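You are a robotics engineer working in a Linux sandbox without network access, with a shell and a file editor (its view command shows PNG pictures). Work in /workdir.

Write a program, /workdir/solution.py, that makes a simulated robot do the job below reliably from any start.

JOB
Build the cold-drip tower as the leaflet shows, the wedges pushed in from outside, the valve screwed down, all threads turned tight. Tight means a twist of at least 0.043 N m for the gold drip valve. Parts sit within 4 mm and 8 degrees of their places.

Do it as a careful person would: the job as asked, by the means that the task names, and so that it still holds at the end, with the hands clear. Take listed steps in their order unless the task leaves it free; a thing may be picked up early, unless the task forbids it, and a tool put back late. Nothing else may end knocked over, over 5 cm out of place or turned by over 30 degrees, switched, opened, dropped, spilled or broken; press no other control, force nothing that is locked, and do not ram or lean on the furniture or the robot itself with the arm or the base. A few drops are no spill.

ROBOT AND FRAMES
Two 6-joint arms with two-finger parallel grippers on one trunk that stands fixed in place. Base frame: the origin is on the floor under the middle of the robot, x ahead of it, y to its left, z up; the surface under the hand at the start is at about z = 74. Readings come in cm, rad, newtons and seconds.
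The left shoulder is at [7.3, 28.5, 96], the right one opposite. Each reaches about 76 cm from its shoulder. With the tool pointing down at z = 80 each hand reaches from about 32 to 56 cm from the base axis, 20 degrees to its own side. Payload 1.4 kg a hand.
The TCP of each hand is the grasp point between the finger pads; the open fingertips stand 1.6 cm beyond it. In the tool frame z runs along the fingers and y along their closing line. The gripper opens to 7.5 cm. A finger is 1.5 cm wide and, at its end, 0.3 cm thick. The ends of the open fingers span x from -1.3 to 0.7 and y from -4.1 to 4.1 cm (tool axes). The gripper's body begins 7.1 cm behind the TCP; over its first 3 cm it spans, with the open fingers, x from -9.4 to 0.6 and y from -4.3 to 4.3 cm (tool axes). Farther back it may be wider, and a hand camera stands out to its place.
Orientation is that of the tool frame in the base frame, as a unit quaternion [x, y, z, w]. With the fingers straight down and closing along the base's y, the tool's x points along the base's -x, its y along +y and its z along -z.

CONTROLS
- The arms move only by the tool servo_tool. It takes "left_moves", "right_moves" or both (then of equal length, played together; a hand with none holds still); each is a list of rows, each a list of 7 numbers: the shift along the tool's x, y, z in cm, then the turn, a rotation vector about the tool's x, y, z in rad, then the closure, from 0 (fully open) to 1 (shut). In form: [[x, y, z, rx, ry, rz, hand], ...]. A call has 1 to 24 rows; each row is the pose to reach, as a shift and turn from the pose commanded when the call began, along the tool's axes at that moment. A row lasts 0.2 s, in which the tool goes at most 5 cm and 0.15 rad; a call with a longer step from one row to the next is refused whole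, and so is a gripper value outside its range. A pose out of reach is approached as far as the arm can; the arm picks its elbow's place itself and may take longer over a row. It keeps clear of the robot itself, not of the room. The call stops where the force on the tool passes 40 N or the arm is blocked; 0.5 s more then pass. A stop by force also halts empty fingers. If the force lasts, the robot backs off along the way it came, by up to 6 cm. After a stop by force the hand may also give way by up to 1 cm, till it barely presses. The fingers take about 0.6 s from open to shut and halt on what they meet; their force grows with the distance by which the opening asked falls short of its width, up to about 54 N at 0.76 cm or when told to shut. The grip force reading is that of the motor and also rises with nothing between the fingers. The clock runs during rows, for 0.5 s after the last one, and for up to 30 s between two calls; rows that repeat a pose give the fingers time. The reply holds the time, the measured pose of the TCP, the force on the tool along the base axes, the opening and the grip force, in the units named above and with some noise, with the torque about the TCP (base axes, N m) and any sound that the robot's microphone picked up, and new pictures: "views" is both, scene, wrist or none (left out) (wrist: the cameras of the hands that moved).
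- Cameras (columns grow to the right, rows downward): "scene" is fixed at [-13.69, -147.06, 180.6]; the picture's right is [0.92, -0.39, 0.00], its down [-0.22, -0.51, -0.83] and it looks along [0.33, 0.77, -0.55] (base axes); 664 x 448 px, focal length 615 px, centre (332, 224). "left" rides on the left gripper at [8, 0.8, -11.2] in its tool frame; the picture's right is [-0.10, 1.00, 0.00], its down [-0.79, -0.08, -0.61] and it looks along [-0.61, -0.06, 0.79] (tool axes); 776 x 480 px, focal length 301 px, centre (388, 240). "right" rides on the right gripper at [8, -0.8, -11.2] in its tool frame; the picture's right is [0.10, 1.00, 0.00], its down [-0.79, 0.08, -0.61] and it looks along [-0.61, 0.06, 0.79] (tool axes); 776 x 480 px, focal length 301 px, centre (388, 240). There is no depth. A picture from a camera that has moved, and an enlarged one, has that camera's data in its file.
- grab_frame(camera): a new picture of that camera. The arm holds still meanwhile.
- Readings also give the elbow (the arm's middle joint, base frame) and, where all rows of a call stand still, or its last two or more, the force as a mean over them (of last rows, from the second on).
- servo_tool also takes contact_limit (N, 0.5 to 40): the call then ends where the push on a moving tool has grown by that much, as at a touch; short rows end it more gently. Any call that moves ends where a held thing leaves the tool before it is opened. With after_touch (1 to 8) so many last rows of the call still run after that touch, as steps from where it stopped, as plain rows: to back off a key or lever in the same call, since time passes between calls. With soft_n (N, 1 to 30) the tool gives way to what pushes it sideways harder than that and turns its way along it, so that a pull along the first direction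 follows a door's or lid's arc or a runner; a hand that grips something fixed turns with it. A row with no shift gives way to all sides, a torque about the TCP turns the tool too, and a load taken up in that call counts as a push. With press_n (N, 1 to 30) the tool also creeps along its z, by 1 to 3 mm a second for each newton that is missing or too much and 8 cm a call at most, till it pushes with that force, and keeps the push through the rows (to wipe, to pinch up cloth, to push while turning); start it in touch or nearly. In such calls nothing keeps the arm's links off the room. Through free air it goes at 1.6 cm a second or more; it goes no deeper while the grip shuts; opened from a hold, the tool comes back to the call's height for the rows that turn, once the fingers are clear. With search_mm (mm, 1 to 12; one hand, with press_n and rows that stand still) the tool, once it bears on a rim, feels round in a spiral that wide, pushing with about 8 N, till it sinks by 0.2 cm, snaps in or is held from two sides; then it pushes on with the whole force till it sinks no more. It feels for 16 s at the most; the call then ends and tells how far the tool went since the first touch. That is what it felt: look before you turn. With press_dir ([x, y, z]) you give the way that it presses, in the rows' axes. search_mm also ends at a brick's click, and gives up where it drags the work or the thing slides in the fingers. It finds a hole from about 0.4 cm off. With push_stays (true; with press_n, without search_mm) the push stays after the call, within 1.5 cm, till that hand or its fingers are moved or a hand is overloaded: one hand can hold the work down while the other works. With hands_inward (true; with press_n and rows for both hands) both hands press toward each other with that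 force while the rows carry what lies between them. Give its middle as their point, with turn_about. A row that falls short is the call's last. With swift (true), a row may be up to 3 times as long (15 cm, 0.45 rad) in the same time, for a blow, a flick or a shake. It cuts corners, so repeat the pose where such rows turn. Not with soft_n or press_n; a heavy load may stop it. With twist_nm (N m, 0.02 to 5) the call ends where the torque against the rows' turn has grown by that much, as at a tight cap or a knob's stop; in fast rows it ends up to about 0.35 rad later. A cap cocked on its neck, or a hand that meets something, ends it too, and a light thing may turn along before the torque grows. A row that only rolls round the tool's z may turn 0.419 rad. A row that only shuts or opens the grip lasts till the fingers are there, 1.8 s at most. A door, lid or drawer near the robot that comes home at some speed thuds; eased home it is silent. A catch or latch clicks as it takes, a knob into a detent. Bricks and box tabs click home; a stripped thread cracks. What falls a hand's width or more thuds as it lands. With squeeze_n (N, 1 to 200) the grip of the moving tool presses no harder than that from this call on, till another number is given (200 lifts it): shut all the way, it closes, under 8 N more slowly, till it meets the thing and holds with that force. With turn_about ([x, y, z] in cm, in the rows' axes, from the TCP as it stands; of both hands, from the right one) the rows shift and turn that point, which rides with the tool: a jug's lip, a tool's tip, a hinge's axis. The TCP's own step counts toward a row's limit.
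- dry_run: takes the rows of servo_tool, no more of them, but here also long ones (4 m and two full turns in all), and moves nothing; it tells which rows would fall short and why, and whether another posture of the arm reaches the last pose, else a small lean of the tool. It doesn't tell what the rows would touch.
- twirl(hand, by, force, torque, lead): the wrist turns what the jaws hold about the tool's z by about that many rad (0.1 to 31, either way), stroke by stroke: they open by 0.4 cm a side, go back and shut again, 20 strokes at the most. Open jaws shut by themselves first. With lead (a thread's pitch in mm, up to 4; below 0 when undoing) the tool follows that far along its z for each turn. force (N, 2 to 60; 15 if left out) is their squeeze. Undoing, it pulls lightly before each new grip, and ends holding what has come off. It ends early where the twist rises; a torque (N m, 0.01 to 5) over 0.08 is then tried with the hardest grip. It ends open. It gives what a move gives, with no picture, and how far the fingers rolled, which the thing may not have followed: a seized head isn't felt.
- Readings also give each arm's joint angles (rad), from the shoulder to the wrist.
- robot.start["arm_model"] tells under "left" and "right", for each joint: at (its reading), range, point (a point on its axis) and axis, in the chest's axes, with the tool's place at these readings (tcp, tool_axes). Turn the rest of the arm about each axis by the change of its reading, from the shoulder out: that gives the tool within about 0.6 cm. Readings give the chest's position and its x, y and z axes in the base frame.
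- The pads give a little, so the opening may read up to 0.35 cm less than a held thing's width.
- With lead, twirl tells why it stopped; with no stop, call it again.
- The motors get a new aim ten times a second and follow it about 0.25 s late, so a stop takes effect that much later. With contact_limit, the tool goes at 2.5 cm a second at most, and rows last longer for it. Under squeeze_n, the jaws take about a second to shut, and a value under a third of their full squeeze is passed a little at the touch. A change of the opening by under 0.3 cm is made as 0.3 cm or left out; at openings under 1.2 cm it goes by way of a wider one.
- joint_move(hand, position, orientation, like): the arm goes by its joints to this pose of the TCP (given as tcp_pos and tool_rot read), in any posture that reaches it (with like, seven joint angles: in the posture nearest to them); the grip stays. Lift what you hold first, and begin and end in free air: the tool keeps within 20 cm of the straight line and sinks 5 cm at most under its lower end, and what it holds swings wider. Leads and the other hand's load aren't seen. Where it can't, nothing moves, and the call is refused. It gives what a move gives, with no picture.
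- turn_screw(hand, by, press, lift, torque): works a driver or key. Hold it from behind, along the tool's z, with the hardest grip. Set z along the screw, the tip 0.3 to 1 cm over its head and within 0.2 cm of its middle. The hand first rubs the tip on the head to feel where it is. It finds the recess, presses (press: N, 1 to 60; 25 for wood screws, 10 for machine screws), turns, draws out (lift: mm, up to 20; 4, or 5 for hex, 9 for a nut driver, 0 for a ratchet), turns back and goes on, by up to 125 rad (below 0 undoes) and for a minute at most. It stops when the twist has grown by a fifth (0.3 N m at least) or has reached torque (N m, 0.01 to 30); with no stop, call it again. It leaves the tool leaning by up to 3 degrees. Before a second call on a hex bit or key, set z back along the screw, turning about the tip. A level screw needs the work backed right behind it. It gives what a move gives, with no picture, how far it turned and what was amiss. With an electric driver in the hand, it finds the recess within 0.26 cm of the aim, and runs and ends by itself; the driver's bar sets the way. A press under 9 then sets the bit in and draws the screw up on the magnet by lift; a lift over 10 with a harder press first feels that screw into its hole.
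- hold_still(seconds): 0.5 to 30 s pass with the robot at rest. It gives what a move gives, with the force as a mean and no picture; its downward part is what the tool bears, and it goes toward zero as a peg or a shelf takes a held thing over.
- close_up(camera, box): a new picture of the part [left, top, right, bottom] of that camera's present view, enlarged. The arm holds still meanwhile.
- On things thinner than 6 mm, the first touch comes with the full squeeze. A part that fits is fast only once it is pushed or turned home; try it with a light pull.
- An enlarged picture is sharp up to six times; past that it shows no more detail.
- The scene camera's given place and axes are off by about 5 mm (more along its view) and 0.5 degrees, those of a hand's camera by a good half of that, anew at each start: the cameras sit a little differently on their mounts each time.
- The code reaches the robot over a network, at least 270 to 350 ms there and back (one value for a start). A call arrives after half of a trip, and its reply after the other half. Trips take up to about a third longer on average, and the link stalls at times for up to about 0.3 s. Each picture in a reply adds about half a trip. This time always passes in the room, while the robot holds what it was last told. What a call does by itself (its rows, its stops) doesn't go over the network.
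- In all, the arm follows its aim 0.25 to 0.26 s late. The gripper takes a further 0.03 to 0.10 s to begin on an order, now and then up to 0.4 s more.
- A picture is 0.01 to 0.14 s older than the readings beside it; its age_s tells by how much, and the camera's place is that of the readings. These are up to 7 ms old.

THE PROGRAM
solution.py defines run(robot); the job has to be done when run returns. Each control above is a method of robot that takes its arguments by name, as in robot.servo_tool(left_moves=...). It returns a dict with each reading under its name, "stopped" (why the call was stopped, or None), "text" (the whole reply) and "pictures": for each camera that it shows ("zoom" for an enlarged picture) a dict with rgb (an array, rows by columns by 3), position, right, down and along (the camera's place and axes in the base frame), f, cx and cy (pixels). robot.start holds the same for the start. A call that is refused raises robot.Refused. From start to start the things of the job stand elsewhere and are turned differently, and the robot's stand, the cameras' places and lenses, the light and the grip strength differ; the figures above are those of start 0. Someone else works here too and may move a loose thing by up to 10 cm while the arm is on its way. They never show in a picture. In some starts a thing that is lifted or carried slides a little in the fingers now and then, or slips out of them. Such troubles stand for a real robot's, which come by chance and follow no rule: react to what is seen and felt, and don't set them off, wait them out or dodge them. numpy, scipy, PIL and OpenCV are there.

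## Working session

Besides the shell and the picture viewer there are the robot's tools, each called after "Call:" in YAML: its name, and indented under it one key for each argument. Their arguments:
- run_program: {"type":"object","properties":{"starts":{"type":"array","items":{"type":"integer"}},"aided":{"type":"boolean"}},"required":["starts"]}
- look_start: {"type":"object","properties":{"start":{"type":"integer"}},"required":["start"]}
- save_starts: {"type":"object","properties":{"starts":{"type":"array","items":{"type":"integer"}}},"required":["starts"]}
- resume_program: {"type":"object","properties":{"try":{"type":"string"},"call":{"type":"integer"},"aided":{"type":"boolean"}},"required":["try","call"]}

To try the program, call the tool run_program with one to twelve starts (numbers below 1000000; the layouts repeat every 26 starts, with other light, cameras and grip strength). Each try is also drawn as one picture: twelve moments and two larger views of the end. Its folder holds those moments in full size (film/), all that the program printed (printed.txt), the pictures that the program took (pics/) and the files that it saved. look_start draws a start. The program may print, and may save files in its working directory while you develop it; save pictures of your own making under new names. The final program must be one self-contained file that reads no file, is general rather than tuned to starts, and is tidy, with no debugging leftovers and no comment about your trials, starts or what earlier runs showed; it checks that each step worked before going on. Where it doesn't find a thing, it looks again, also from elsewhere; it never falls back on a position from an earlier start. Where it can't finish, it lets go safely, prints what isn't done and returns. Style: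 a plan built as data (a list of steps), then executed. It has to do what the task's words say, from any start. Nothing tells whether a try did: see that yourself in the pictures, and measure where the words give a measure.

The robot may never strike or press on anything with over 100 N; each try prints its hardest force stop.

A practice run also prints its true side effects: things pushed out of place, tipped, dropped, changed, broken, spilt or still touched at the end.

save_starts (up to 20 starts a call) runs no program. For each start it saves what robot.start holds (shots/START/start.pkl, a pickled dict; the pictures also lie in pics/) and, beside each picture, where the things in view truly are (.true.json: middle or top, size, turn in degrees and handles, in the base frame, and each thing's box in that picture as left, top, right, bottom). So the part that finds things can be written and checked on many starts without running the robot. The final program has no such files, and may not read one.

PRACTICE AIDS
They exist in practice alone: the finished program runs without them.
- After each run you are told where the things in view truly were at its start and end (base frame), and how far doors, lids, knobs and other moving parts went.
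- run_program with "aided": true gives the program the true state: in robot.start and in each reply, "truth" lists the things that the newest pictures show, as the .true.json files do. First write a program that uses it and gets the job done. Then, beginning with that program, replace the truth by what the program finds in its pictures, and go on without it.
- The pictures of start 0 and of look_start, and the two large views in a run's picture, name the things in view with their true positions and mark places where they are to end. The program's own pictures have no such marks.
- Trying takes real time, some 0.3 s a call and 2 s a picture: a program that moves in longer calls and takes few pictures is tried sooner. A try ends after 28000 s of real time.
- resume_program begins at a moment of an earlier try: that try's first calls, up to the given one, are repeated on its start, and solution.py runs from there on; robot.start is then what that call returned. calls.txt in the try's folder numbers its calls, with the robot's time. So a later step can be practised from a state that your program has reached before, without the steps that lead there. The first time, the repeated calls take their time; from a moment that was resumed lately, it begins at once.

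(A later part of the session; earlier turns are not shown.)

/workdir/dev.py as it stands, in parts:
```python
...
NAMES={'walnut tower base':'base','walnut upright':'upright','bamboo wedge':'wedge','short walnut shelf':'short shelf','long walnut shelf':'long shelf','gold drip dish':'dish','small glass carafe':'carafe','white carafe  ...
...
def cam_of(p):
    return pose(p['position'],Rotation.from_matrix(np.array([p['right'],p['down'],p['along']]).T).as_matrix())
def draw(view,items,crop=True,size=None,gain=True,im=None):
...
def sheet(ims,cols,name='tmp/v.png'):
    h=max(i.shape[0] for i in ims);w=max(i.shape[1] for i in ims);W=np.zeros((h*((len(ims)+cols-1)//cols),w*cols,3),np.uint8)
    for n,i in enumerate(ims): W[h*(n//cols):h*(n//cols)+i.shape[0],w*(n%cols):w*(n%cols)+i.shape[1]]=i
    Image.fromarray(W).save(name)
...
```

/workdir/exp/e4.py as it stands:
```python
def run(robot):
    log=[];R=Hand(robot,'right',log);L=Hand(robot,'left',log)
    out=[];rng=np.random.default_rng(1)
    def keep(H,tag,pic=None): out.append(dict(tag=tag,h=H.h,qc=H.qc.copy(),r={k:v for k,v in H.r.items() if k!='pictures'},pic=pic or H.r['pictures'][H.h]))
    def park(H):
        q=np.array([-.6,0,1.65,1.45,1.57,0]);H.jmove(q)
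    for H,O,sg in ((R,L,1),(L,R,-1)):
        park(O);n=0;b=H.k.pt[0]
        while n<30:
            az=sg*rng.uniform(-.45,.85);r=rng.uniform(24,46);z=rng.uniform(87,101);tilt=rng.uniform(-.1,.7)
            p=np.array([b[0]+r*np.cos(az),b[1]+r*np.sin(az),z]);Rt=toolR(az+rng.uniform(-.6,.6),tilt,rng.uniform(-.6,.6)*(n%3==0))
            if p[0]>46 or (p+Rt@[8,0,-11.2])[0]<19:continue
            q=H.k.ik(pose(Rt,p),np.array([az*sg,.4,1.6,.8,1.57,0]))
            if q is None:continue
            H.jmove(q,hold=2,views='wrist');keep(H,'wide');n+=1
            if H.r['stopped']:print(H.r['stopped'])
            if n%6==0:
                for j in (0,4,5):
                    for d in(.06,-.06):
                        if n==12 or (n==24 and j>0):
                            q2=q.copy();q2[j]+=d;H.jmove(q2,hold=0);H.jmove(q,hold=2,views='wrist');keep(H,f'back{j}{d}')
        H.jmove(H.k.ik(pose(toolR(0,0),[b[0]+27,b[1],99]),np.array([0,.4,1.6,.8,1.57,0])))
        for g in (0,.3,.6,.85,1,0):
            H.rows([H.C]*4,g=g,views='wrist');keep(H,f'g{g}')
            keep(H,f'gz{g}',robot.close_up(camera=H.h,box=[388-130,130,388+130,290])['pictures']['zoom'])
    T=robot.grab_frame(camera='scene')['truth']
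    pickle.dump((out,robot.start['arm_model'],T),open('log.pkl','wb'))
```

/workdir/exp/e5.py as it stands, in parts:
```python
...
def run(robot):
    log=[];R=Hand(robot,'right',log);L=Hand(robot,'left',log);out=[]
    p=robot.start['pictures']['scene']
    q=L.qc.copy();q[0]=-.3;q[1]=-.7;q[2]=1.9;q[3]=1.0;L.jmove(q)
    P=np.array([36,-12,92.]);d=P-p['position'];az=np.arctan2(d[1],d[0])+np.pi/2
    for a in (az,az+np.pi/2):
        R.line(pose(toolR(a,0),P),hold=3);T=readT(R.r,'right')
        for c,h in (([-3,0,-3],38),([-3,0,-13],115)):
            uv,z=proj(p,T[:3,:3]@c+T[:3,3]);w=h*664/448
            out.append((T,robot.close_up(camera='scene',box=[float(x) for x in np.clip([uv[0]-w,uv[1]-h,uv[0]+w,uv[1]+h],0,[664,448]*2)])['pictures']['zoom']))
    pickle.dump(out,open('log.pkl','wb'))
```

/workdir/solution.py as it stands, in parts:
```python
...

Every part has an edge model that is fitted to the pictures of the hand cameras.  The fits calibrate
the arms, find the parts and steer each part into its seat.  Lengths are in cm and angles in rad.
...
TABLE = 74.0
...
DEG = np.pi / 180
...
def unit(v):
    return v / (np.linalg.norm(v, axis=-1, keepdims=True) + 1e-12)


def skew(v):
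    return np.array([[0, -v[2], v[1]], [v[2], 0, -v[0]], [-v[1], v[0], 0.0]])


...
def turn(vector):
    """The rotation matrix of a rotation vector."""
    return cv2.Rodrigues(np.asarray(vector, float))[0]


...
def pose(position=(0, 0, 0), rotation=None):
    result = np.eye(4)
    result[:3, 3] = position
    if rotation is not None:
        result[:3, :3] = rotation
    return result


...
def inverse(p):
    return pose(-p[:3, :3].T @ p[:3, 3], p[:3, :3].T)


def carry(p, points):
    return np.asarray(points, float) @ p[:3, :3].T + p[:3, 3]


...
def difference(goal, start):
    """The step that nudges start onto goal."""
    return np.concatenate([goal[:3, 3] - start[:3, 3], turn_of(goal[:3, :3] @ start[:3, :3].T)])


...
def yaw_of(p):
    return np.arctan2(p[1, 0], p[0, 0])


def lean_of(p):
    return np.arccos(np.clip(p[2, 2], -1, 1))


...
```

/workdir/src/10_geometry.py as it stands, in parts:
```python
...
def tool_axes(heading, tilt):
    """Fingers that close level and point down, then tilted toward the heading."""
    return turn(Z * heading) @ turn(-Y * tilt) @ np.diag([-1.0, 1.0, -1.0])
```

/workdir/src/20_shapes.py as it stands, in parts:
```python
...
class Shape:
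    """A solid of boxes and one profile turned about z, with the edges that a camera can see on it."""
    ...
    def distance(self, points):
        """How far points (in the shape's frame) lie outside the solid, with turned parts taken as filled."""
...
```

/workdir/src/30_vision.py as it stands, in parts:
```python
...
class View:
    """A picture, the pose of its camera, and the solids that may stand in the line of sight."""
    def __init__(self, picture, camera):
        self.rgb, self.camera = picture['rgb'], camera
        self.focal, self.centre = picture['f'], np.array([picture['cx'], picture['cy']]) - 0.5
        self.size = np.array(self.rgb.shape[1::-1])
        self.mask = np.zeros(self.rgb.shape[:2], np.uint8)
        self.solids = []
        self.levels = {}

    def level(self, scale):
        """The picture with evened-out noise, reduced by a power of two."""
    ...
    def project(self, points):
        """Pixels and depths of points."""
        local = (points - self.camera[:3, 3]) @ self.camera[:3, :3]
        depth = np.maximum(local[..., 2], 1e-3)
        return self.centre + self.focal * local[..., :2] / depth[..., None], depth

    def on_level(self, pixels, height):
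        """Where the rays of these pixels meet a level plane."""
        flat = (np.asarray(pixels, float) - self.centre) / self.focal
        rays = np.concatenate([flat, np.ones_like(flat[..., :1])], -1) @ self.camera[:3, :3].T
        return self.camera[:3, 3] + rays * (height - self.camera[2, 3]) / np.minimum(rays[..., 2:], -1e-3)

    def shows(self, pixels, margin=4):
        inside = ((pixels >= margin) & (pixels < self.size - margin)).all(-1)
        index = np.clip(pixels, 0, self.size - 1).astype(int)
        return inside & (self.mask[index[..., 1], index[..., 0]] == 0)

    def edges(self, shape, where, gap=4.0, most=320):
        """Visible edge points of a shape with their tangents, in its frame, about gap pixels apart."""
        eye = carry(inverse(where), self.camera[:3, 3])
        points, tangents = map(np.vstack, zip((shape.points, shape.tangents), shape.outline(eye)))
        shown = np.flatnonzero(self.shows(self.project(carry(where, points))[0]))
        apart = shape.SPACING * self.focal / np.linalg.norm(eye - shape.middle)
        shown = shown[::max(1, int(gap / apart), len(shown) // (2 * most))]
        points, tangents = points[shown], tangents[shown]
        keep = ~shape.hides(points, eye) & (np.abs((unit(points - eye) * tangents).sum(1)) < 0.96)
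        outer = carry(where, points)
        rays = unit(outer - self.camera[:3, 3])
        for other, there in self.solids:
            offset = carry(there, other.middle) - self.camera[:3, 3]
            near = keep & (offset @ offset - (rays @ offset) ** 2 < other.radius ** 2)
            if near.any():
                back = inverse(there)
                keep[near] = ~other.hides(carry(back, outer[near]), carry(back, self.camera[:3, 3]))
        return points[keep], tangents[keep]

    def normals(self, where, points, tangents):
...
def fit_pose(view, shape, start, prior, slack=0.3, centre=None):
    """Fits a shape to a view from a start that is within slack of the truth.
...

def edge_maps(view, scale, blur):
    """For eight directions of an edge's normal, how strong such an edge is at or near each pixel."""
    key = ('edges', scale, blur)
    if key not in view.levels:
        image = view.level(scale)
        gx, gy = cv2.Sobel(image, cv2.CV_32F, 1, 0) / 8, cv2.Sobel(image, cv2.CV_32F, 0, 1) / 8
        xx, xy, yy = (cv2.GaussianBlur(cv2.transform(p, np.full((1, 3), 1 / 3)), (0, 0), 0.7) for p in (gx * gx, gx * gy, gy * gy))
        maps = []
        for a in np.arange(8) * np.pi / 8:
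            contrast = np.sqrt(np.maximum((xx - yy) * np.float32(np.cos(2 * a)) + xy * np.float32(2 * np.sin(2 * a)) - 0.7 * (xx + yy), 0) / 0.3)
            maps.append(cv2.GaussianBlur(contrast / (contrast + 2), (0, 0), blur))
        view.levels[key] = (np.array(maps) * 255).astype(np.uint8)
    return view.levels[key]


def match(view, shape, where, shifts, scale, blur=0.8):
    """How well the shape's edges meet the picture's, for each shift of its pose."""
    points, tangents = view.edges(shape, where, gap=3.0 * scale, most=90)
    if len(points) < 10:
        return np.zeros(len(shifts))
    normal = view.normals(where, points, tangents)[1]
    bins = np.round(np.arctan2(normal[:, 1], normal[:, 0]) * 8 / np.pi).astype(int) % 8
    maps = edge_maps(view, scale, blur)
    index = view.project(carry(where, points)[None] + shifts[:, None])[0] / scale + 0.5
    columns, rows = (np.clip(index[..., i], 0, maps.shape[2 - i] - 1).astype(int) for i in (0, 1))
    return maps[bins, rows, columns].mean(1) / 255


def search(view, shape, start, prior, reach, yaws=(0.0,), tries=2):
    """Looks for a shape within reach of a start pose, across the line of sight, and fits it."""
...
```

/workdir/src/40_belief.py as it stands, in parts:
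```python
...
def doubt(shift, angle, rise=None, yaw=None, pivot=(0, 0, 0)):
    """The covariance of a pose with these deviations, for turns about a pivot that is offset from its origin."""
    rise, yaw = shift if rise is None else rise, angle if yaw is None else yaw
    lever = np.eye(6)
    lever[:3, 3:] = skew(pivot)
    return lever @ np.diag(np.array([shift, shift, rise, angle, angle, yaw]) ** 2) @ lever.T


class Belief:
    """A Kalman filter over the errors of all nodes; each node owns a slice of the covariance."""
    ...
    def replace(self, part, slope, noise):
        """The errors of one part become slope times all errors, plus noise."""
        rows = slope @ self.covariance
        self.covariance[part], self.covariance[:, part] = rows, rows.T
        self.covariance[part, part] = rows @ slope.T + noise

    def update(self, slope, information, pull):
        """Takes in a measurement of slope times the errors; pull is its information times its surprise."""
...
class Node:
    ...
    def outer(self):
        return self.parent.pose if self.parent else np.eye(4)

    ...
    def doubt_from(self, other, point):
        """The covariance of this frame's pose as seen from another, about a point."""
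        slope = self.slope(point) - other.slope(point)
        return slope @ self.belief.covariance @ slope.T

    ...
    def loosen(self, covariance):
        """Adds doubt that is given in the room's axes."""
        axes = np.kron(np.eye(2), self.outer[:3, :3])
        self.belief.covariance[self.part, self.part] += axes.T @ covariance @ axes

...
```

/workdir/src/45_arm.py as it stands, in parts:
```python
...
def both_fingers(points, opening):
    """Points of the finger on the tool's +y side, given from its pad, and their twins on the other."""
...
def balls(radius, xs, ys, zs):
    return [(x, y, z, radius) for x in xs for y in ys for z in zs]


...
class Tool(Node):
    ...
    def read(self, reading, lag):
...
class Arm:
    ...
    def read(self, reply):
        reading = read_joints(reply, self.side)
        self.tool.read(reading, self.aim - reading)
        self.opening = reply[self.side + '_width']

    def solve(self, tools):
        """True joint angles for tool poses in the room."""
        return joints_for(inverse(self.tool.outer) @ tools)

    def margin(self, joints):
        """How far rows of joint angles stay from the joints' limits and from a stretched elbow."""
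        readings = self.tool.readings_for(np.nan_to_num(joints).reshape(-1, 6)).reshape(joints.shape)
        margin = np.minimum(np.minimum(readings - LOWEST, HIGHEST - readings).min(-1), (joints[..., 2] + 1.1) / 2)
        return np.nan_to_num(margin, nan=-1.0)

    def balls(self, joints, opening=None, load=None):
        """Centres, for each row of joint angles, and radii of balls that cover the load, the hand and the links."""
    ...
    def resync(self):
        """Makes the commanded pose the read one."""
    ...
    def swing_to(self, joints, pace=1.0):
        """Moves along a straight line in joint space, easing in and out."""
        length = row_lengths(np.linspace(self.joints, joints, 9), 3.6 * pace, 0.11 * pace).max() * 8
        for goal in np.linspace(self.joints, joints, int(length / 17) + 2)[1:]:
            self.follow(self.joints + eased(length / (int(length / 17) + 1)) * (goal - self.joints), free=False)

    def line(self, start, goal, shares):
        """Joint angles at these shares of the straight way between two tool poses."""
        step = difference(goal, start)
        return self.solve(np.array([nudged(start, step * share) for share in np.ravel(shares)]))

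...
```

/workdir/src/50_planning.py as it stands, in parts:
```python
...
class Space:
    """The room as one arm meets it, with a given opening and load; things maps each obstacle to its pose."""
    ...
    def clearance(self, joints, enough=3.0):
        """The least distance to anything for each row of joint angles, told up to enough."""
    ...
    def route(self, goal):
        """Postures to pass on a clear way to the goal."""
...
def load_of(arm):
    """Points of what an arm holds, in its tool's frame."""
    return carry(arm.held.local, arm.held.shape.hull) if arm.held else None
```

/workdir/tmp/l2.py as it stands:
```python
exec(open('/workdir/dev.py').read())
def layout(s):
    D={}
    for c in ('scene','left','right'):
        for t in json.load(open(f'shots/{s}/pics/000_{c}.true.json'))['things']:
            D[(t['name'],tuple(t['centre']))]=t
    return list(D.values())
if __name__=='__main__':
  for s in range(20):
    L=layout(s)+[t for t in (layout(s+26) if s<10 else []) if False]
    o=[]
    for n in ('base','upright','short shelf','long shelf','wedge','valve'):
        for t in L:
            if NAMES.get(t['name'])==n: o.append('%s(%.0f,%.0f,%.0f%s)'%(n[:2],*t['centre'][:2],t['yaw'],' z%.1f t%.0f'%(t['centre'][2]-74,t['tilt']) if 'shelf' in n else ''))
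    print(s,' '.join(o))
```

```bash
cd /workdir && python3 - <<'E'
s=open('src/30_vision.py').read()
s=s.replace('''        self.solids = []
        self.levels = {}
''','''        self.solids, self.balls = [], np.zeros((0, 4))
        self.levels = {}
''')
s=s.replace('''        return points[keep], tangents[keep]
''','''        offsets = self.balls[:, :3] - self.camera[:3, 3]
        along = rays @ offsets.T
        within = self.balls[:, 3] ** 2 - (offsets ** 2).sum(1) + along ** 2
        length = np.linalg.norm(outer - self.camera[:3, 3], axis=1)[:, None]
        keep &= ~((within > 0) & (along > 0) & (along - np.sqrt(np.abs(within)) < length)).any(1)
        return points[keep], tangents[keep]

    def cover(self, points, mask):
        """Marks the hull of points in a mask."""
        pixels, depth = self.project(points)
        if depth.min() > 0.5:
            cv2.fillConvexPoly(mask, cv2.convexHull(np.clip(pixels, -2e4, 2e4).astype(np.int32)), 1)
''')
s=s.replace('''def match(view, shape, where, shifts, scale, blur=0.8):
    """How well the shape's edges meet the picture's, for each shift of its pose."""
''','''def match(view, shape, where, shifts, scale, maps=None):
    """How well the shape's edges meet the picture's, for each shift of its pose."""
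''')
s=s.replace("    maps = edge_maps(view, scale, blur)\n","    maps = edge_maps(view, scale) if maps is None else maps\n")
s=s.replace("def edge_maps(view, scale, blur):","def edge_maps(view, scale):").replace("key = ('edges', scale, blur)","key = 'edges', scale").replace("(0, 0), blur))","(0, 0), 0.8))")
open('src/30_vision.py','w').write(s)
E
cat > src/35_finding.py <<'E'


# ---------------------------------------------------------------- finding things on the table

Kind = namedtuple('Kind', 'count tint turns')
Kind.__doc__ = "How many there are, their tint (warm 1, plain 0, blue -1), and how often they look the same in a full turn."
KINDS = {
    'leaflet': Kind(1, None, 1), 'base': Kind(1, 1, 2), 'long shelf': Kind(1, 1, 2), 'short shelf': Kind(1, 1, 2),
    'upright': Kind(2, 1, 2), 'rack': Kind(1, 1, 2), 'rest': Kind(1, 1, 2), 'stand': Kind(1, 1, 4),
    'blue glass': Kind(1, -1, 0), 'lid': Kind(1, 1, 0), 'dish': Kind(1, None, 0), 'basket': Kind(1, 0, 0),
    'valve': Kind(1, 1, 1), 'wedge': Kind(2, 1, 1), 'collar': Kind(1, 0, 0), 'spreader': Kind(1, 0, 0),
    'brewing glass': Kind(1, 0, 0), 'carafe': Kind(1, 0, 0),
}
LOOK_ALIKE = (('long shelf', 'short shelf'), ('lid', 'dish', 'basket', 'collar', 'spreader', 'brewing glass', 'carafe'))
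TABLE_LOW, TABLE_HIGH = np.array([15, -80]), np.array([88, 66])


def resting(kind, x, y, yaw):
    """The pose of a thing that lies in its usual way with its middle over a spot."""
    lean, height = {'valve': (81.5 * DEG, 0.12), 'leaflet': (0.55, 0), 'upright': (0, 0.4),
                    'short shelf': (0, 0.7), 'long shelf': (0, 0.7)}.get(kind, (0, 0))
    rotation = turn(Z * yaw) @ turn(Y * lean)
    return pose((*((x, y) - (rotation @ SHAPES[kind].middle)[:2]), TABLE + height), rotation)


def resting_doubt(kind, where, shift=1.0, yaw=0.2):
    """How far a thing that rests on the table may be from its usual pose."""
    rise, lean = {'valve': (0.05, 0.01), 'leaflet': (0.1, 0.05), 'upright': (0.03, 0.006), 'short shelf': (0.6, 0.1),
                  'long shelf': (0.6, 0.1)}.get(kind, (0.01, 0.002))
    pivot = where[:3, :3] @ SHAPES[kind].middle * (1, 1, 0)
    return doubt(shift, lean, rise, yaw if KINDS[kind].turns else 1e-3, pivot)


def tints(view):
    """For each pixel of the halved picture: 1 if it is warm, -1 if it is blue, else 0."""
    if 'tints' not in view.levels:
        red, green, blue = cv2.split(view.level(2) ** 2)
        warmth = (red - blue) / (red + green + blue)
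        warmth -= np.median(np.append(warmth[np.abs(warmth) < 0.06], 0))
        view.levels['tints'] = np.sign(warmth) * (np.abs(warmth) > 0.055)
    return view.levels['tints']


def sightings(view, kind, taken, most=3):
    """The likeliest poses of a thing in a view, by its edges and tint; taken marks what is explained already."""
    shape, (_, tint, turns) = SHAPES[kind], KINDS[kind]
    height = carry(resting(kind, 0, 0, 0), shape.middle)[2]
    sizes = np.sort(shape.high - shape.low)
    steps = int(np.hypot(*(np.abs(resting(kind, 0, 0, 0)[:2, :3]) @ (shape.high - shape.low))) * 3.2 / max(turns, 1)) + 6
    yaws = np.arange(-2, 3) * 0.06 if kind == 'leaflet' else np.arange(steps) * 2 * np.pi / turns / steps if turns else [0.0]
    pixels = np.mgrid[0:view.size[1]:2, 0:view.size[0]:2][::-1].transpose(1, 2, 0)
    spots = view.on_level(pixels, height)
    pixel = np.linalg.norm(spots - view.camera[:3, 3], axis=2) / view.focal
    open_ = ((spots[..., :2] > TABLE_LOW) & (spots[..., :2] < TABLE_HIGH)).all(2) & (taken[::2, ::2] == 0) & (pixel < sizes[1] / 7)
    if not open_.any():
        return []
    window = (max(int(sizes[1] / np.median(pixel[open_]) / 2), 1),) * 2
    if tint is not None:
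        open_ &= cv2.blur(np.float32(tints(view) == tint), window) > (0.2 if tint else 0.6)
    open_ &= cv2.blur(edge_maps(view, 2).max(0), window) > 35
    scales = 2 ** np.clip(np.log2(np.clip(shape.radius / 11, 0.3, 1.0) / pixel), 0, 3).astype(int)
    open_ &= (pixels % scales[..., None] == 0).all(2)
    cells = np.column_stack([scales[open_], np.floor(unit(spots[open_] - view.camera[:3, 3])[:, :2] * 3.5)])
    found, maps = [], {}
    for cell in np.unique(cells, axis=0):
        there, scale = spots[open_][(cells == cell).all(1)], int(cell[0])
        if scale not in maps:
            maps[scale] = np.where(cv2.copyMakeBorder(taken[::scale, ::scale][1:-1, 1:-1], 1, 1, 1, 1, cv2.BORDER_CONSTANT, value=1),
                                   np.uint8(50), edge_maps(view, scale))
        middle = there[np.linalg.norm(there - there.mean(0), axis=1).argmin()]
        scores = np.array([match(view, shape, resting(kind, *middle[:2], yaw), there - middle, scale, maps[scale]) for yaw in yaws])
        found += zip(scores.max(0), there[:, 0], there[:, 1], np.take(yaws, scores.argmax(0)))
    found, result = np.array(found).reshape(-1, 4), []
    while len(found) and len(result) < most:
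        best = found[found[:, 0].argmax()]
        result.append(resting(kind, *best[1:]))
        found = found[np.linalg.norm(found[:, 1:3] - best[1:3], axis=1) > min(sizes[1], 3.0)]
    return result
E
cat > src/55_world.py <<'E'


# ---------------------------------------------------------------- watching the table

def camera_pose(picture):
    axes = np.array([picture['right'], picture['down'], picture['along']]).T
    return pose(picture['position'], Rotation.from_matrix(axes).as_matrix())


class Camera(Node):
    def __init__(self, name, picture, belief, parent, local, covariance):
        super().__init__(belief, parent, local, covariance)
        self.name = name
        self.lens = {'rgb': np.zeros_like(picture['rgb']), **{key: picture[key] for key in ('f', 'cx', 'cy')}}


class Thing(Node):
    def __init__(self, belief, kind, where, covariance):
        super().__init__(belief, None, where, covariance)
        self.kind, self.shape = kind, SHAPES[kind]

    @property
    def middle(self):
        return carry(self.pose, self.shape.middle)

    @property
    def corners(self):
        return carry(self.pose, self.shape.corners)


class World:
    """The robot and the things around it, as far as they are known."""

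    def __init__(self, robot):
        self.robot, self.belief, self.things = robot, Belief(), []
        self.arms = self.left, self.right = [Arm(self, side, robot.start) for side in ('left', 'right')]
        picture = robot.start['pictures']['scene']
        self.scene = Camera('scene', picture, self.belief, None, camera_pose(picture), doubt(0.7, 0.008))

    def call(self, control, **arguments):
        reply = getattr(self.robot, control)(**arguments)
        for arm in self.arms if 'left_joint angles' in reply else ():
            arm.read(reply)
        return reply

    def other(self, arm):
        return self.left if arm is self.right else self.right

    def all(self, kind):
        return [thing for thing in self.things if thing.kind == kind]

    def missing(self):
        return [kind for kind in KINDS if len(self.all(kind)) < KINDS[kind].count]

    def view(self, camera, picture, where=None):
        """A view with the robot's own parts marked as standing in the way."""
        view = View(picture, camera.pose if where is None else where)
        view.source = camera
        for arm in self.arms:
            if arm.camera is camera:
                tool = view.camera @ inverse(camera.local)
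                pieces = [[*FINGER_BACK[:2], *FINGER_PAD[:3], (-2.6, 0, -1.125)],
                          [*FINGER_BACK[1:], (0.65, 0, -7), (-9.9, 0, -5.1), (-9.9, 2.3, -7), (-2.6, 0, -1.125)]]
                for half in [half for piece in pieces for half in np.split(both_fingers(piece, arm.opening), 2)]:
                    view.cover(carry(tool, half), view.mask)
                view.cover(carry(tool, list(itertools.product((-9.6, 0.9), (-5.2, 5.2), (-5.9, -14)))), view.mask)
                view.mask = cv2.dilate(view.mask, np.ones((5 + 2 * int(view.focal / 300),) * 2, np.uint8))
            else:
                centres, radii = arm.balls(arm.joints)
                view.balls = np.vstack([view.balls, np.column_stack([centres[0], radii + 0.1])])
        return view

    def picture(self, camera, points=None, most=4.0):
        """A new view, enlarged on these points."""
        whole = View(camera.lens, camera.pose)
        pixels = np.clip(whole.project(points)[0] if points is not None else [(0, 0), whole.size], 0, whole.size)
        share = np.clip(((pixels.max(0) - pixels.min(0) + 16) / whole.size).max(), 1 / most, 1)
        if share > 0.85:
            return self.view(camera, self.call('grab_frame', camera=camera.name)['pictures'][camera.name])
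        corner = np.clip((pixels.max(0) + pixels.min(0) - share * whole.size) / 2, 0, (1 - share) * whole.size)
        box_ = [*map(int, corner), *map(int, corner + share * whole.size)]
        return self.view(camera, self.call('close_up', camera=camera.name, box=box_)['pictures']['zoom'])

    def fit(self, view, shape, where, covariance, ignored=None):
        """Fits a shape whose pose, as the view's camera sees it, has this covariance."""
        view.camera = view.source.pose
        view.solids = [(thing.shape, thing.pose) for thing in self.things if thing is not ignored]
        ray = unit(carry(where, shape.middle) - view.camera[:3, 3])
        slopes = np.array([np.hstack([np.eye(3), -skew(offset)]) for offset in shape.corners @ where[:3, :3].T])
        slopes = (np.eye(3) - np.outer(ray, ray)) @ slopes
        reach = 2.2 * np.sqrt(np.trace(slopes @ covariance @ slopes.swapaxes(1, 2), axis1=1, axis2=2).mean())
        prior = np.linalg.inv(covariance + 1e-8 * np.eye(6))
        if reach < 0.7:
            return fit_pose(view, shape, where, prior, reach / 2), prior
        span = 0 if shape.round and lean_of(where) < 0.5 else min(int(np.sqrt(covariance[5, 5]) * shape.radius * 4), 6)
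        return search(view, shape, where, prior, min(reach, 8.0), np.arange(-span, span + 1) * 0.45 / shape.radius), prior

    def observe(self, view, thing, leeway=1.0):
        """Corrects the belief by a thing's edges.  Tells whether it was seen, or None if it is out of sight."""
        where = thing.pose
        slope = thing.slope(where[:3, 3]) - view.source.slope(where[:3, 3])
        expected = slope @ self.belief.covariance @ slope.T
        moved = leeway ** 2 * doubt(0.12, 0.012, pivot=thing.middle - where[:3, 3])
        fit, prior = self.fit(view, thing.shape, where, expected + moved, thing)
        thing.support = fit.support
        if fit.count < 25:
            return None
        if fit.support < (0.4 if thing.shape.clear else 0.5):
            return False
        pull = (fit.information + prior) @ difference(fit.pose, where)
        tight = expected @ np.linalg.inv(np.eye(6) + fit.information @ expected)
        if pull @ (np.linalg.inv(fit.information + prior) - tight) @ pull > 20:
            thing.loosen(moved)
        self.belief.update(slope, fit.information, pull)
        return True

    def landmarks(self, view, most=8, besides=()):
        """Corrects the belief by the solid things that show best in a view."""
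        def shown(thing):
            pixels, depth = view.project(carry(thing.pose, thing.shape.points[::8]))
            return view.shows(pixels).sum() / depth.mean() * (3 if thing.kind == 'base' else 1)

        plain = [thing for thing in self.things if not thing.shape.clear and thing.kind != 'leaflet' and thing not in besides]
        return sum(bool(self.observe(view, thing)) for thing in sorted(filter(shown, plain), key=shown, reverse=True)[:most])

    def look(self, camera, things, around=None, leeway=1.0):
        """Takes a close picture of things, or of points around which they matter; tells which were seen."""
        view = self.picture(camera, np.vstack([thing.corners for thing in things]) if around is None else around)
        return [self.observe(view, thing, leeway) for thing in things]

    def find_fingers(self, arm):
        """Calibrates a hand camera's mount by the outline of the fingers."""
        lines = [pair for line in (FINGER_BACK[:3], FINGER_PAD) for pair in zip(line, line[1:])] + [(FINGER_BACK[0], FINGER_PAD[0])]
        shape = Shape([box(-1, 1, 1, -1, 1)], lines=both_fingers(lines, arm.opening), clear=True)
        view = self.picture(arm.camera, carry(arm.pose, list(itertools.product((0.65,), (-6, 6), (2.5, -4)))))
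        view.mask[:], view.balls, where = 0, view.balls[:0], arm.pose
        prior = np.linalg.inv(arm.tool.doubt_from(arm.camera, where[:3, 3]))
        fit = search(view, shape, where, prior, 1.2)
        if fit.support > 0.6:
            slope = arm.tool.slope(where[:3, 3]) - arm.camera.slope(where[:3, 3])
            self.belief.update(slope, fit.information, (fit.information + prior) @ difference(fit.pose, where))
        return fit.support > 0.6

    def explained(self, view):
        """A mask of what the robot and the known things cover in a view."""
        taken = view.mask.copy()
        for thing in self.things:
            for piece in [thing.shape.hull] if thing.shape.round else [list(itertools.product(*b)) for b in thing.shape.boxes]:
                view.cover(carry(thing.pose, piece), taken)
        pixels, depths = view.project(view.balls[:, :3])
        for pixel, depth, radius in zip(pixels, depths, view.balls[:, 3]):
            if depth > 2 * radius:
                cv2.circle(taken, np.clip(pixel, -2e4, 2e4).astype(int).tolist(), int(radius * view.focal / depth), 1, -1)
        return cv2.dilate(taken, np.ones((3, 3), np.uint8))

    def try_kind(self, view, kind, where, shift):
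        covariance = view.source.slope(where[:3, 3]) @ self.belief.covariance @ view.source.slope(where[:3, 3]).T
        covariance = np.diag(np.diag(covariance) * (0, 0, 1, 1, 1, 0)) + resting_doubt(kind, where, shift, shift / SHAPES[kind].radius)
        return self.fit(view, SHAPES[kind], where, covariance)[0]

    def scan(self, view, kinds):
        """Looks for missing things in a view and confirms each by a close picture."""
        for kind in [kind for kind in kinds if kind in self.missing()]:
            shape = SHAPES[kind]
            view.camera, view.solids = view.source.pose, []
            guesses = [self.try_kind(view, kind, where, 0.2) for where in sightings(view, kind, self.explained(view))]
            for guess in sorted(guesses, key=lambda fit: -fit.support):
                if guess.support > 0.42 and guess.count >= 20 and kind in self.missing() and self.vacant(kind, guess.pose):
                    close = self.picture(view.source, carry(guess.pose, shape.middle + 1.2 * (shape.corners - shape.middle)), 6.0)
                    self.confirm(close, kind, guess.pose)

    def vacant(self, kind, where):
        """Whether no known thing fills the place."""
        inner = carry(where, SHAPES[kind].hull)
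        return all((thing.shape.distance(carry(inverse(thing.pose), inner)) < -0.3).mean() < 0.15 and
                   np.linalg.norm(thing.middle - carry(where, SHAPES[kind].middle)) > (0.5 if 'rest' in (kind, thing.kind) else 2.5)
                   for thing in self.things)

    def confirm(self, view, kind, where):
        """Takes a sighting in, as the kind of thing that fits the view best."""
        middle = carry(where, SHAPES[kind].middle)
        fits = {kind: self.try_kind(view, kind, where, 0.25)}
        for rival in [rival for group in LOOK_ALIKE if kind in group for rival in group if rival != kind]:
            spot = view.on_level(view.project(middle)[0], carry(resting(rival, 0, 0, 0), SHAPES[rival].middle)[2])
            fits[rival] = self.try_kind(view, rival, resting(rival, *spot[:2], yaw_of(where)), 0.6)
        kind = max(fits, key=lambda name: fits[name].support)
        fit = fits[kind]
        if fit.support < (0.5 if SHAPES[kind].clear else 0.6) or fit.count < 50 or kind not in self.missing():
            return
        usual = resting(kind, *carry(fit.pose, SHAPES[kind].middle)[:2], yaw_of(fit.pose))
        thing = Thing(self.belief, kind, usual, resting_doubt(kind, usual, 4.0))
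        slope = thing.slope(usual[:3, 3]) - view.source.slope(usual[:3, 3])
        self.belief.update(slope, fit.information, fit.information @ difference(fit.pose, usual))
        self.things.append(thing)

    def search_with(self, camera):
        """Scans all that a camera sees: the whole picture, then, for small things, its parts."""
        whole = self.picture(camera)
        self.landmarks(whole)
        self.scan(whole, KINDS)
        for corner in itertools.product((0, 0.32, 0.64), repeat=2):
            small = [kind for kind in self.missing() if SHAPES[kind].radius < 7]
            pixels = (corner + np.mgrid[0:0.36:6j, 0:0.36:6j].reshape(2, -1).T) * (whole.size - 1)
            spots = whole.on_level(pixels, TABLE)[:, :2]
            useful = ((spots > TABLE_LOW) & (spots < TABLE_HIGH)).all(1) & whole.shows(pixels, 0)
            if small and useful.mean() > 0.2:
                box_ = [int(value) for value in (*pixels[0], *pixels[-1])]
                self.scan(self.view(camera, self.call('close_up', camera=camera.name, box=box_)['pictures']['zoom']), small)
E
cat > build.sh <<'E'
#!/bin/bash
# usage: build.sh [extra files appended]
cd /workdir && cat src/*.py "$@" > solution.py && python3 -m py_compile solution.py
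E
chmod +x build.sh
cat > tmp/s1.py <<'E'
exec(open('/workdir/dev.py').read());exec(open('tmp/l2.py').read().split("if __name__")[0].split('\n',1)[1])
class Fake:
    def __init__(s,d): s.start=d
for s in map(int,sys.argv[1:]):
    d=pickle.load(open(f'shots/{s}/start.pkl','rb'));w=World(Fake(d));v=w.view(w.scene,d['pictures']['scene']);t0=time.time();L=[(NAMES[t['name']],np.array(t['centre'])) for t in layout(s)];o=[]
    for kind in KINDS:
        v.solids=[];G=[w.try_kind(v,kind,T,.2) for T in sightings(v,kind,w.explained(v))];G.sort(key=lambda f:-f.support);txt=kind[:7]
        for i,g in enumerate(G):
            m=carry(g.pose,SHAPES[kind].middle);ok=any(k==kind and np.linalg.norm(c-m)<2.5 for k,c in L);txt+=' %d%s'%(g.support*100,'*' if ok else '')
            if (ok or (kind not in NAMES.values() and g.support>.5 and i==0)) and w.vacant(kind,g.pose): w.things.append(Thing(w.belief,kind,g.pose,doubt(.1,.01)))
        o.append(txt)
    print(s,'%.1fs'%(time.time()-t0),' | '.join(o))
    v.solids=[];ims=globals().setdefault('ims',[]);ims.append(draw(v,[(t.shape,t.pose) for t in w.things],crop=False))
sheet(ims[:4],2)
E
python3 tmp/s1.py 1 3 8 10
```

```text
1 5.8s leaflet 93 84 52 | base 84* 34 27 | long sh 76 60* 34 | short s 87* 50 35 | upright 91* 41* 37 | rack 57 53 39 | rest 57 46 42 | stand 89 44 38 | blue gl 82* 32* 23 | lid 90 83* 56 | dish 82 64 62 | basket 69 60* 49 | valve 44 39 37 | wedge | collar 100* 58 54 | spreade 82 81 66 | brewing 67 67* 57 | carafe 68* 51 33
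3 4.5s leaflet 92 75 39 | base 84* 44 34 | long sh 80 73 36 | short s 72 58 40 | upright 41 39 37 | rack 100 80 43 | rest 42 38 36 | stand 89 69 58 | blue gl 68* 45 43 | lid 97* 89 68 | dish 93* 61 46 | basket 56 47 44 | valve 63 38 35 | wedge 90 73 40 | collar 82 78* 61 | spreade 100* 85 65 | brewing 71* 58 56 | carafe 64* 58 48
8 13.9s leaflet 77 47 38 | base 69 55 29 | long sh 40 36 30 | short s 55 53 27 | upright 36 24 22 | rack 67 48 41 | rest 56 53 38 | stand 49 45 28 | blue gl 60* 31 20 | lid 96* 66 57 | dish 74 66 50 | basket 80* 45 43 | valve 60 50 43 | wedge 64 40 35 | collar 100* 68 38 | spreade 92* 65 61 | brewing 54 38 33 | carafe 52 44 17
10 5.2s leaflet 95 52 50 | base 96* 85 78 | long sh 95* 93 59 | short s 56 52 38 | upright 45 35 25 | rack 64 58 57 | rest 72 64 46 | stand 95 42 40 | blue gl 68* 39 30 | lid 96* 78 43 | dish 88 88* 55 | basket 66* 42 40 | valve 56 53 40 | wedge 66 62 44 | collar 88* 68 50 | spreade 86 78* 56 | brewing 60 57 29 | carafe 64* 43 32
```

View /workdir/tmp/v.png

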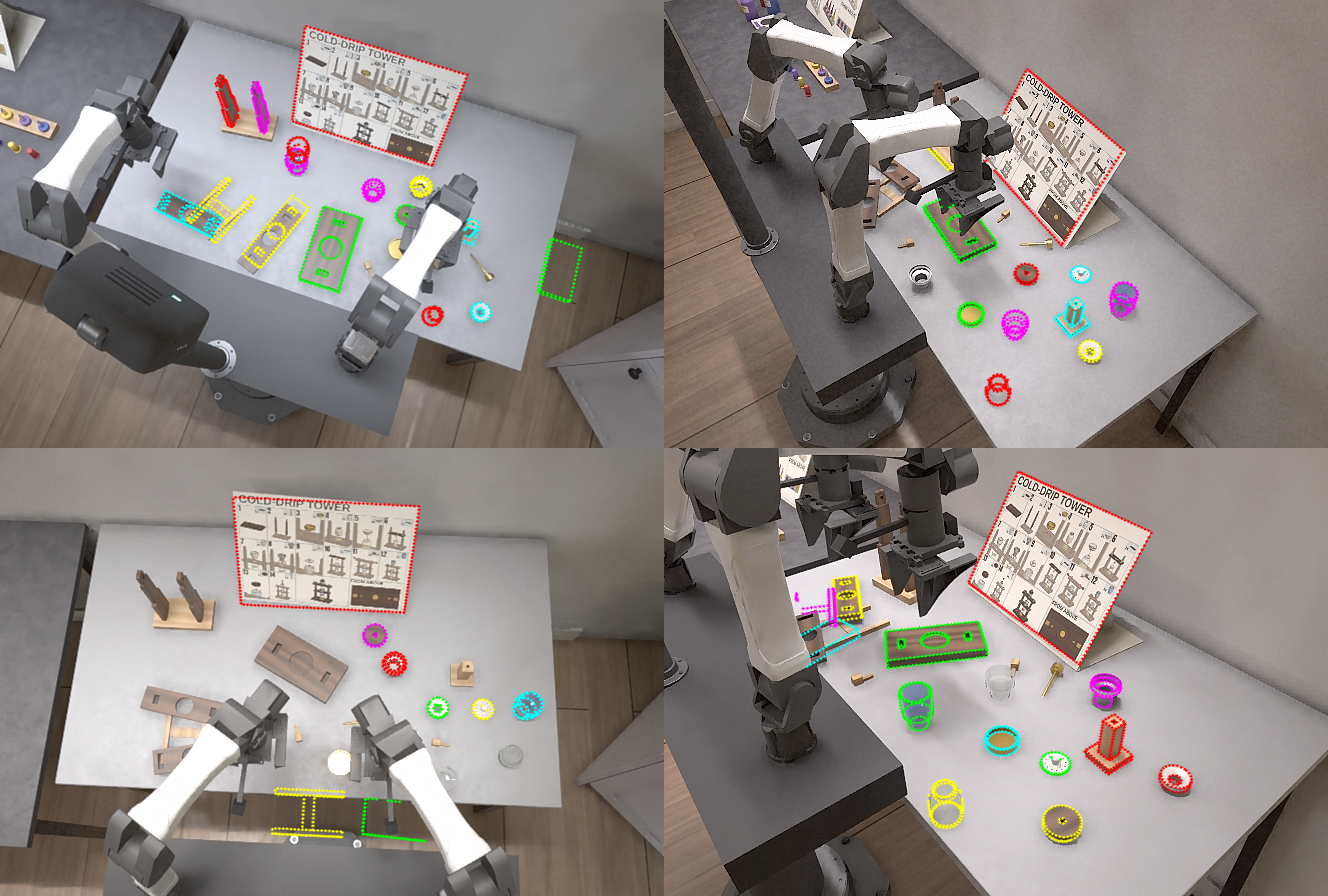

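```bash
cd /workdir && df -h /workdir | tail -1 && cat > src/60_hands.py <<'E'


# ---------------------------------------------------------------- moving about

def space_for(arm, without=(), opening=None):
    """The room as it is now, for an arm with what it holds."""
    world = arm.world
    things = {thing: thing.pose for thing in world.things if thing is not arm.held and thing not in without}
    return Space(arm, things, opening, load_of(arm), world.other(arm))


def travel(arm, joints, pace=1.0):
    for via in space_for(arm).route(joints):
        if np.abs(via - arm.joints).max() > 0.03:
            arm.swing_to(via, pace)


def park(arm):
    travel(arm, np.array([arm.outward * 1.1, -0.3, 0.45, -0.45, 0, 0]))


LOOKOUTS = ((33, 15, 101, -20, 20), (28, 35, 99, 5, 8), (39, 33, 103, 0, 30), (28, 47, 101, 50, 22))


def lookout(arm, x, y, z, heading, tilt):
    """A high posture from which the hand's camera sees a part of the arm's side of the table."""
    return arm.solve(pose((x, y * arm.outward, z), tool_axes(heading * arm.outward * DEG, tilt * DEG)))
E
cat > exp/e9.py <<'E'


def run(robot):
    import pickle
    w=World(robot);out=[]
    def mosaic(cam,n,rows):
        W,H=cam.lens['rgb'].shape[1::-1];r=w.call('grab_frame',camera=cam.name);tiles=[]
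        enc=lambda p:{**p,'rgb':cv2.imencode('.png',p['rgb'])[1]}
        whole=View(r['pictures'][cam.name],cam.pose)
        for j in rows:
            for i in range(n):
                b=[W*i//n,H*j//n,W*(i+1)//n,H*(j+1)//n]
                s=whole.on_level(np.mgrid[b[0]:b[2]:5j,b[1]:b[3]:5j].reshape(2,-1).T,TABLE+3)[:,:2]
                if not ((s>TABLE_LOW)&(s<TABLE_HIGH)).all(1).any(): continue
                z=w.call('close_up',camera=cam.name,box=b);tiles.append((b,enc(z['pictures']['zoom'])))
        out.append(dict(cam=cam.name,r={k:v for k,v in r.items() if k!='pictures'},aim=[a.aim.copy() for a in w.arms],whole=enc(r['pictures'][cam.name]),tiles=tiles))
        return z
    for a in w.arms: a.resync()
    for a in w.arms: park(a)
    z=mosaic(w.scene,4,range(4));print(z.keys())
    for a in w.arms:
        for L in LOOKOUTS:
            q=lookout(a,*L);travel(a,q);print(a.side,np.round((q-a.joints)*1000));mosaic(a.camera,3,range(2))
        park(a)
    pickle.dump((robot.start,out),open('log.pkl','wb'))
E
./build.sh exp/e9.py; python3 - <<'E'
exec(open('/workdir/dev.py').read())
class Fake:
    def __init__(s,d): s.start=d
w=World(Fake(pickle.load(open('shots/4/start.pkl','rb'))))
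for a in w.arms:
    t=time.time();print(space_for(a).route(np.array([a.outward * 1.1, -0.3, 0.45, -0.45, 0, 0])),time.time()-t)
    for L in LOOKOUTS: q=lookout(a,*L);print(q,a.margin(q[None]),space_for(a).clearance(q,10))
print(len(a.balls(q)[1]))
E
```

```text
/dev/vda        252G  2.5G   79G   4% /
[array([ 1.1 , -0.3 ,  0.45, -0.45,  0.  ,  0.  ])] 0.0173799991607666
[-0.515 -0.008  0.141 -0.478  0.057  0.156] [0.447] [4.3]
[ 0.212 -0.138  0.328 -0.329 -0.017 -0.124] [0.295] [2.238]
[ 0.105 -0.075  0.168 -0.615 -0.052 -0.091] [0.586] [4.3]
[ 0.64  -0.154  0.281 -0.501  0.086  0.216] [0.471] [4.3]
[array([-1.1 , -0.3 ,  0.45, -0.45,  0.  ,  0.  ])] 0.015484094619750977
[ 0.515 -0.008  0.141 -0.478 -0.057 -0.156] [0.447] [4.3]
[-0.212 -0.138  0.328 -0.329  0.017  0.124] [0.295] [2.238]
[-0.105 -0.075  0.168 -0.615  0.052  0.091] [0.586] [4.3]
[-0.64  -0.154  0.281 -0.501 -0.086 -0.216] [0.471] [4.3]
114
```

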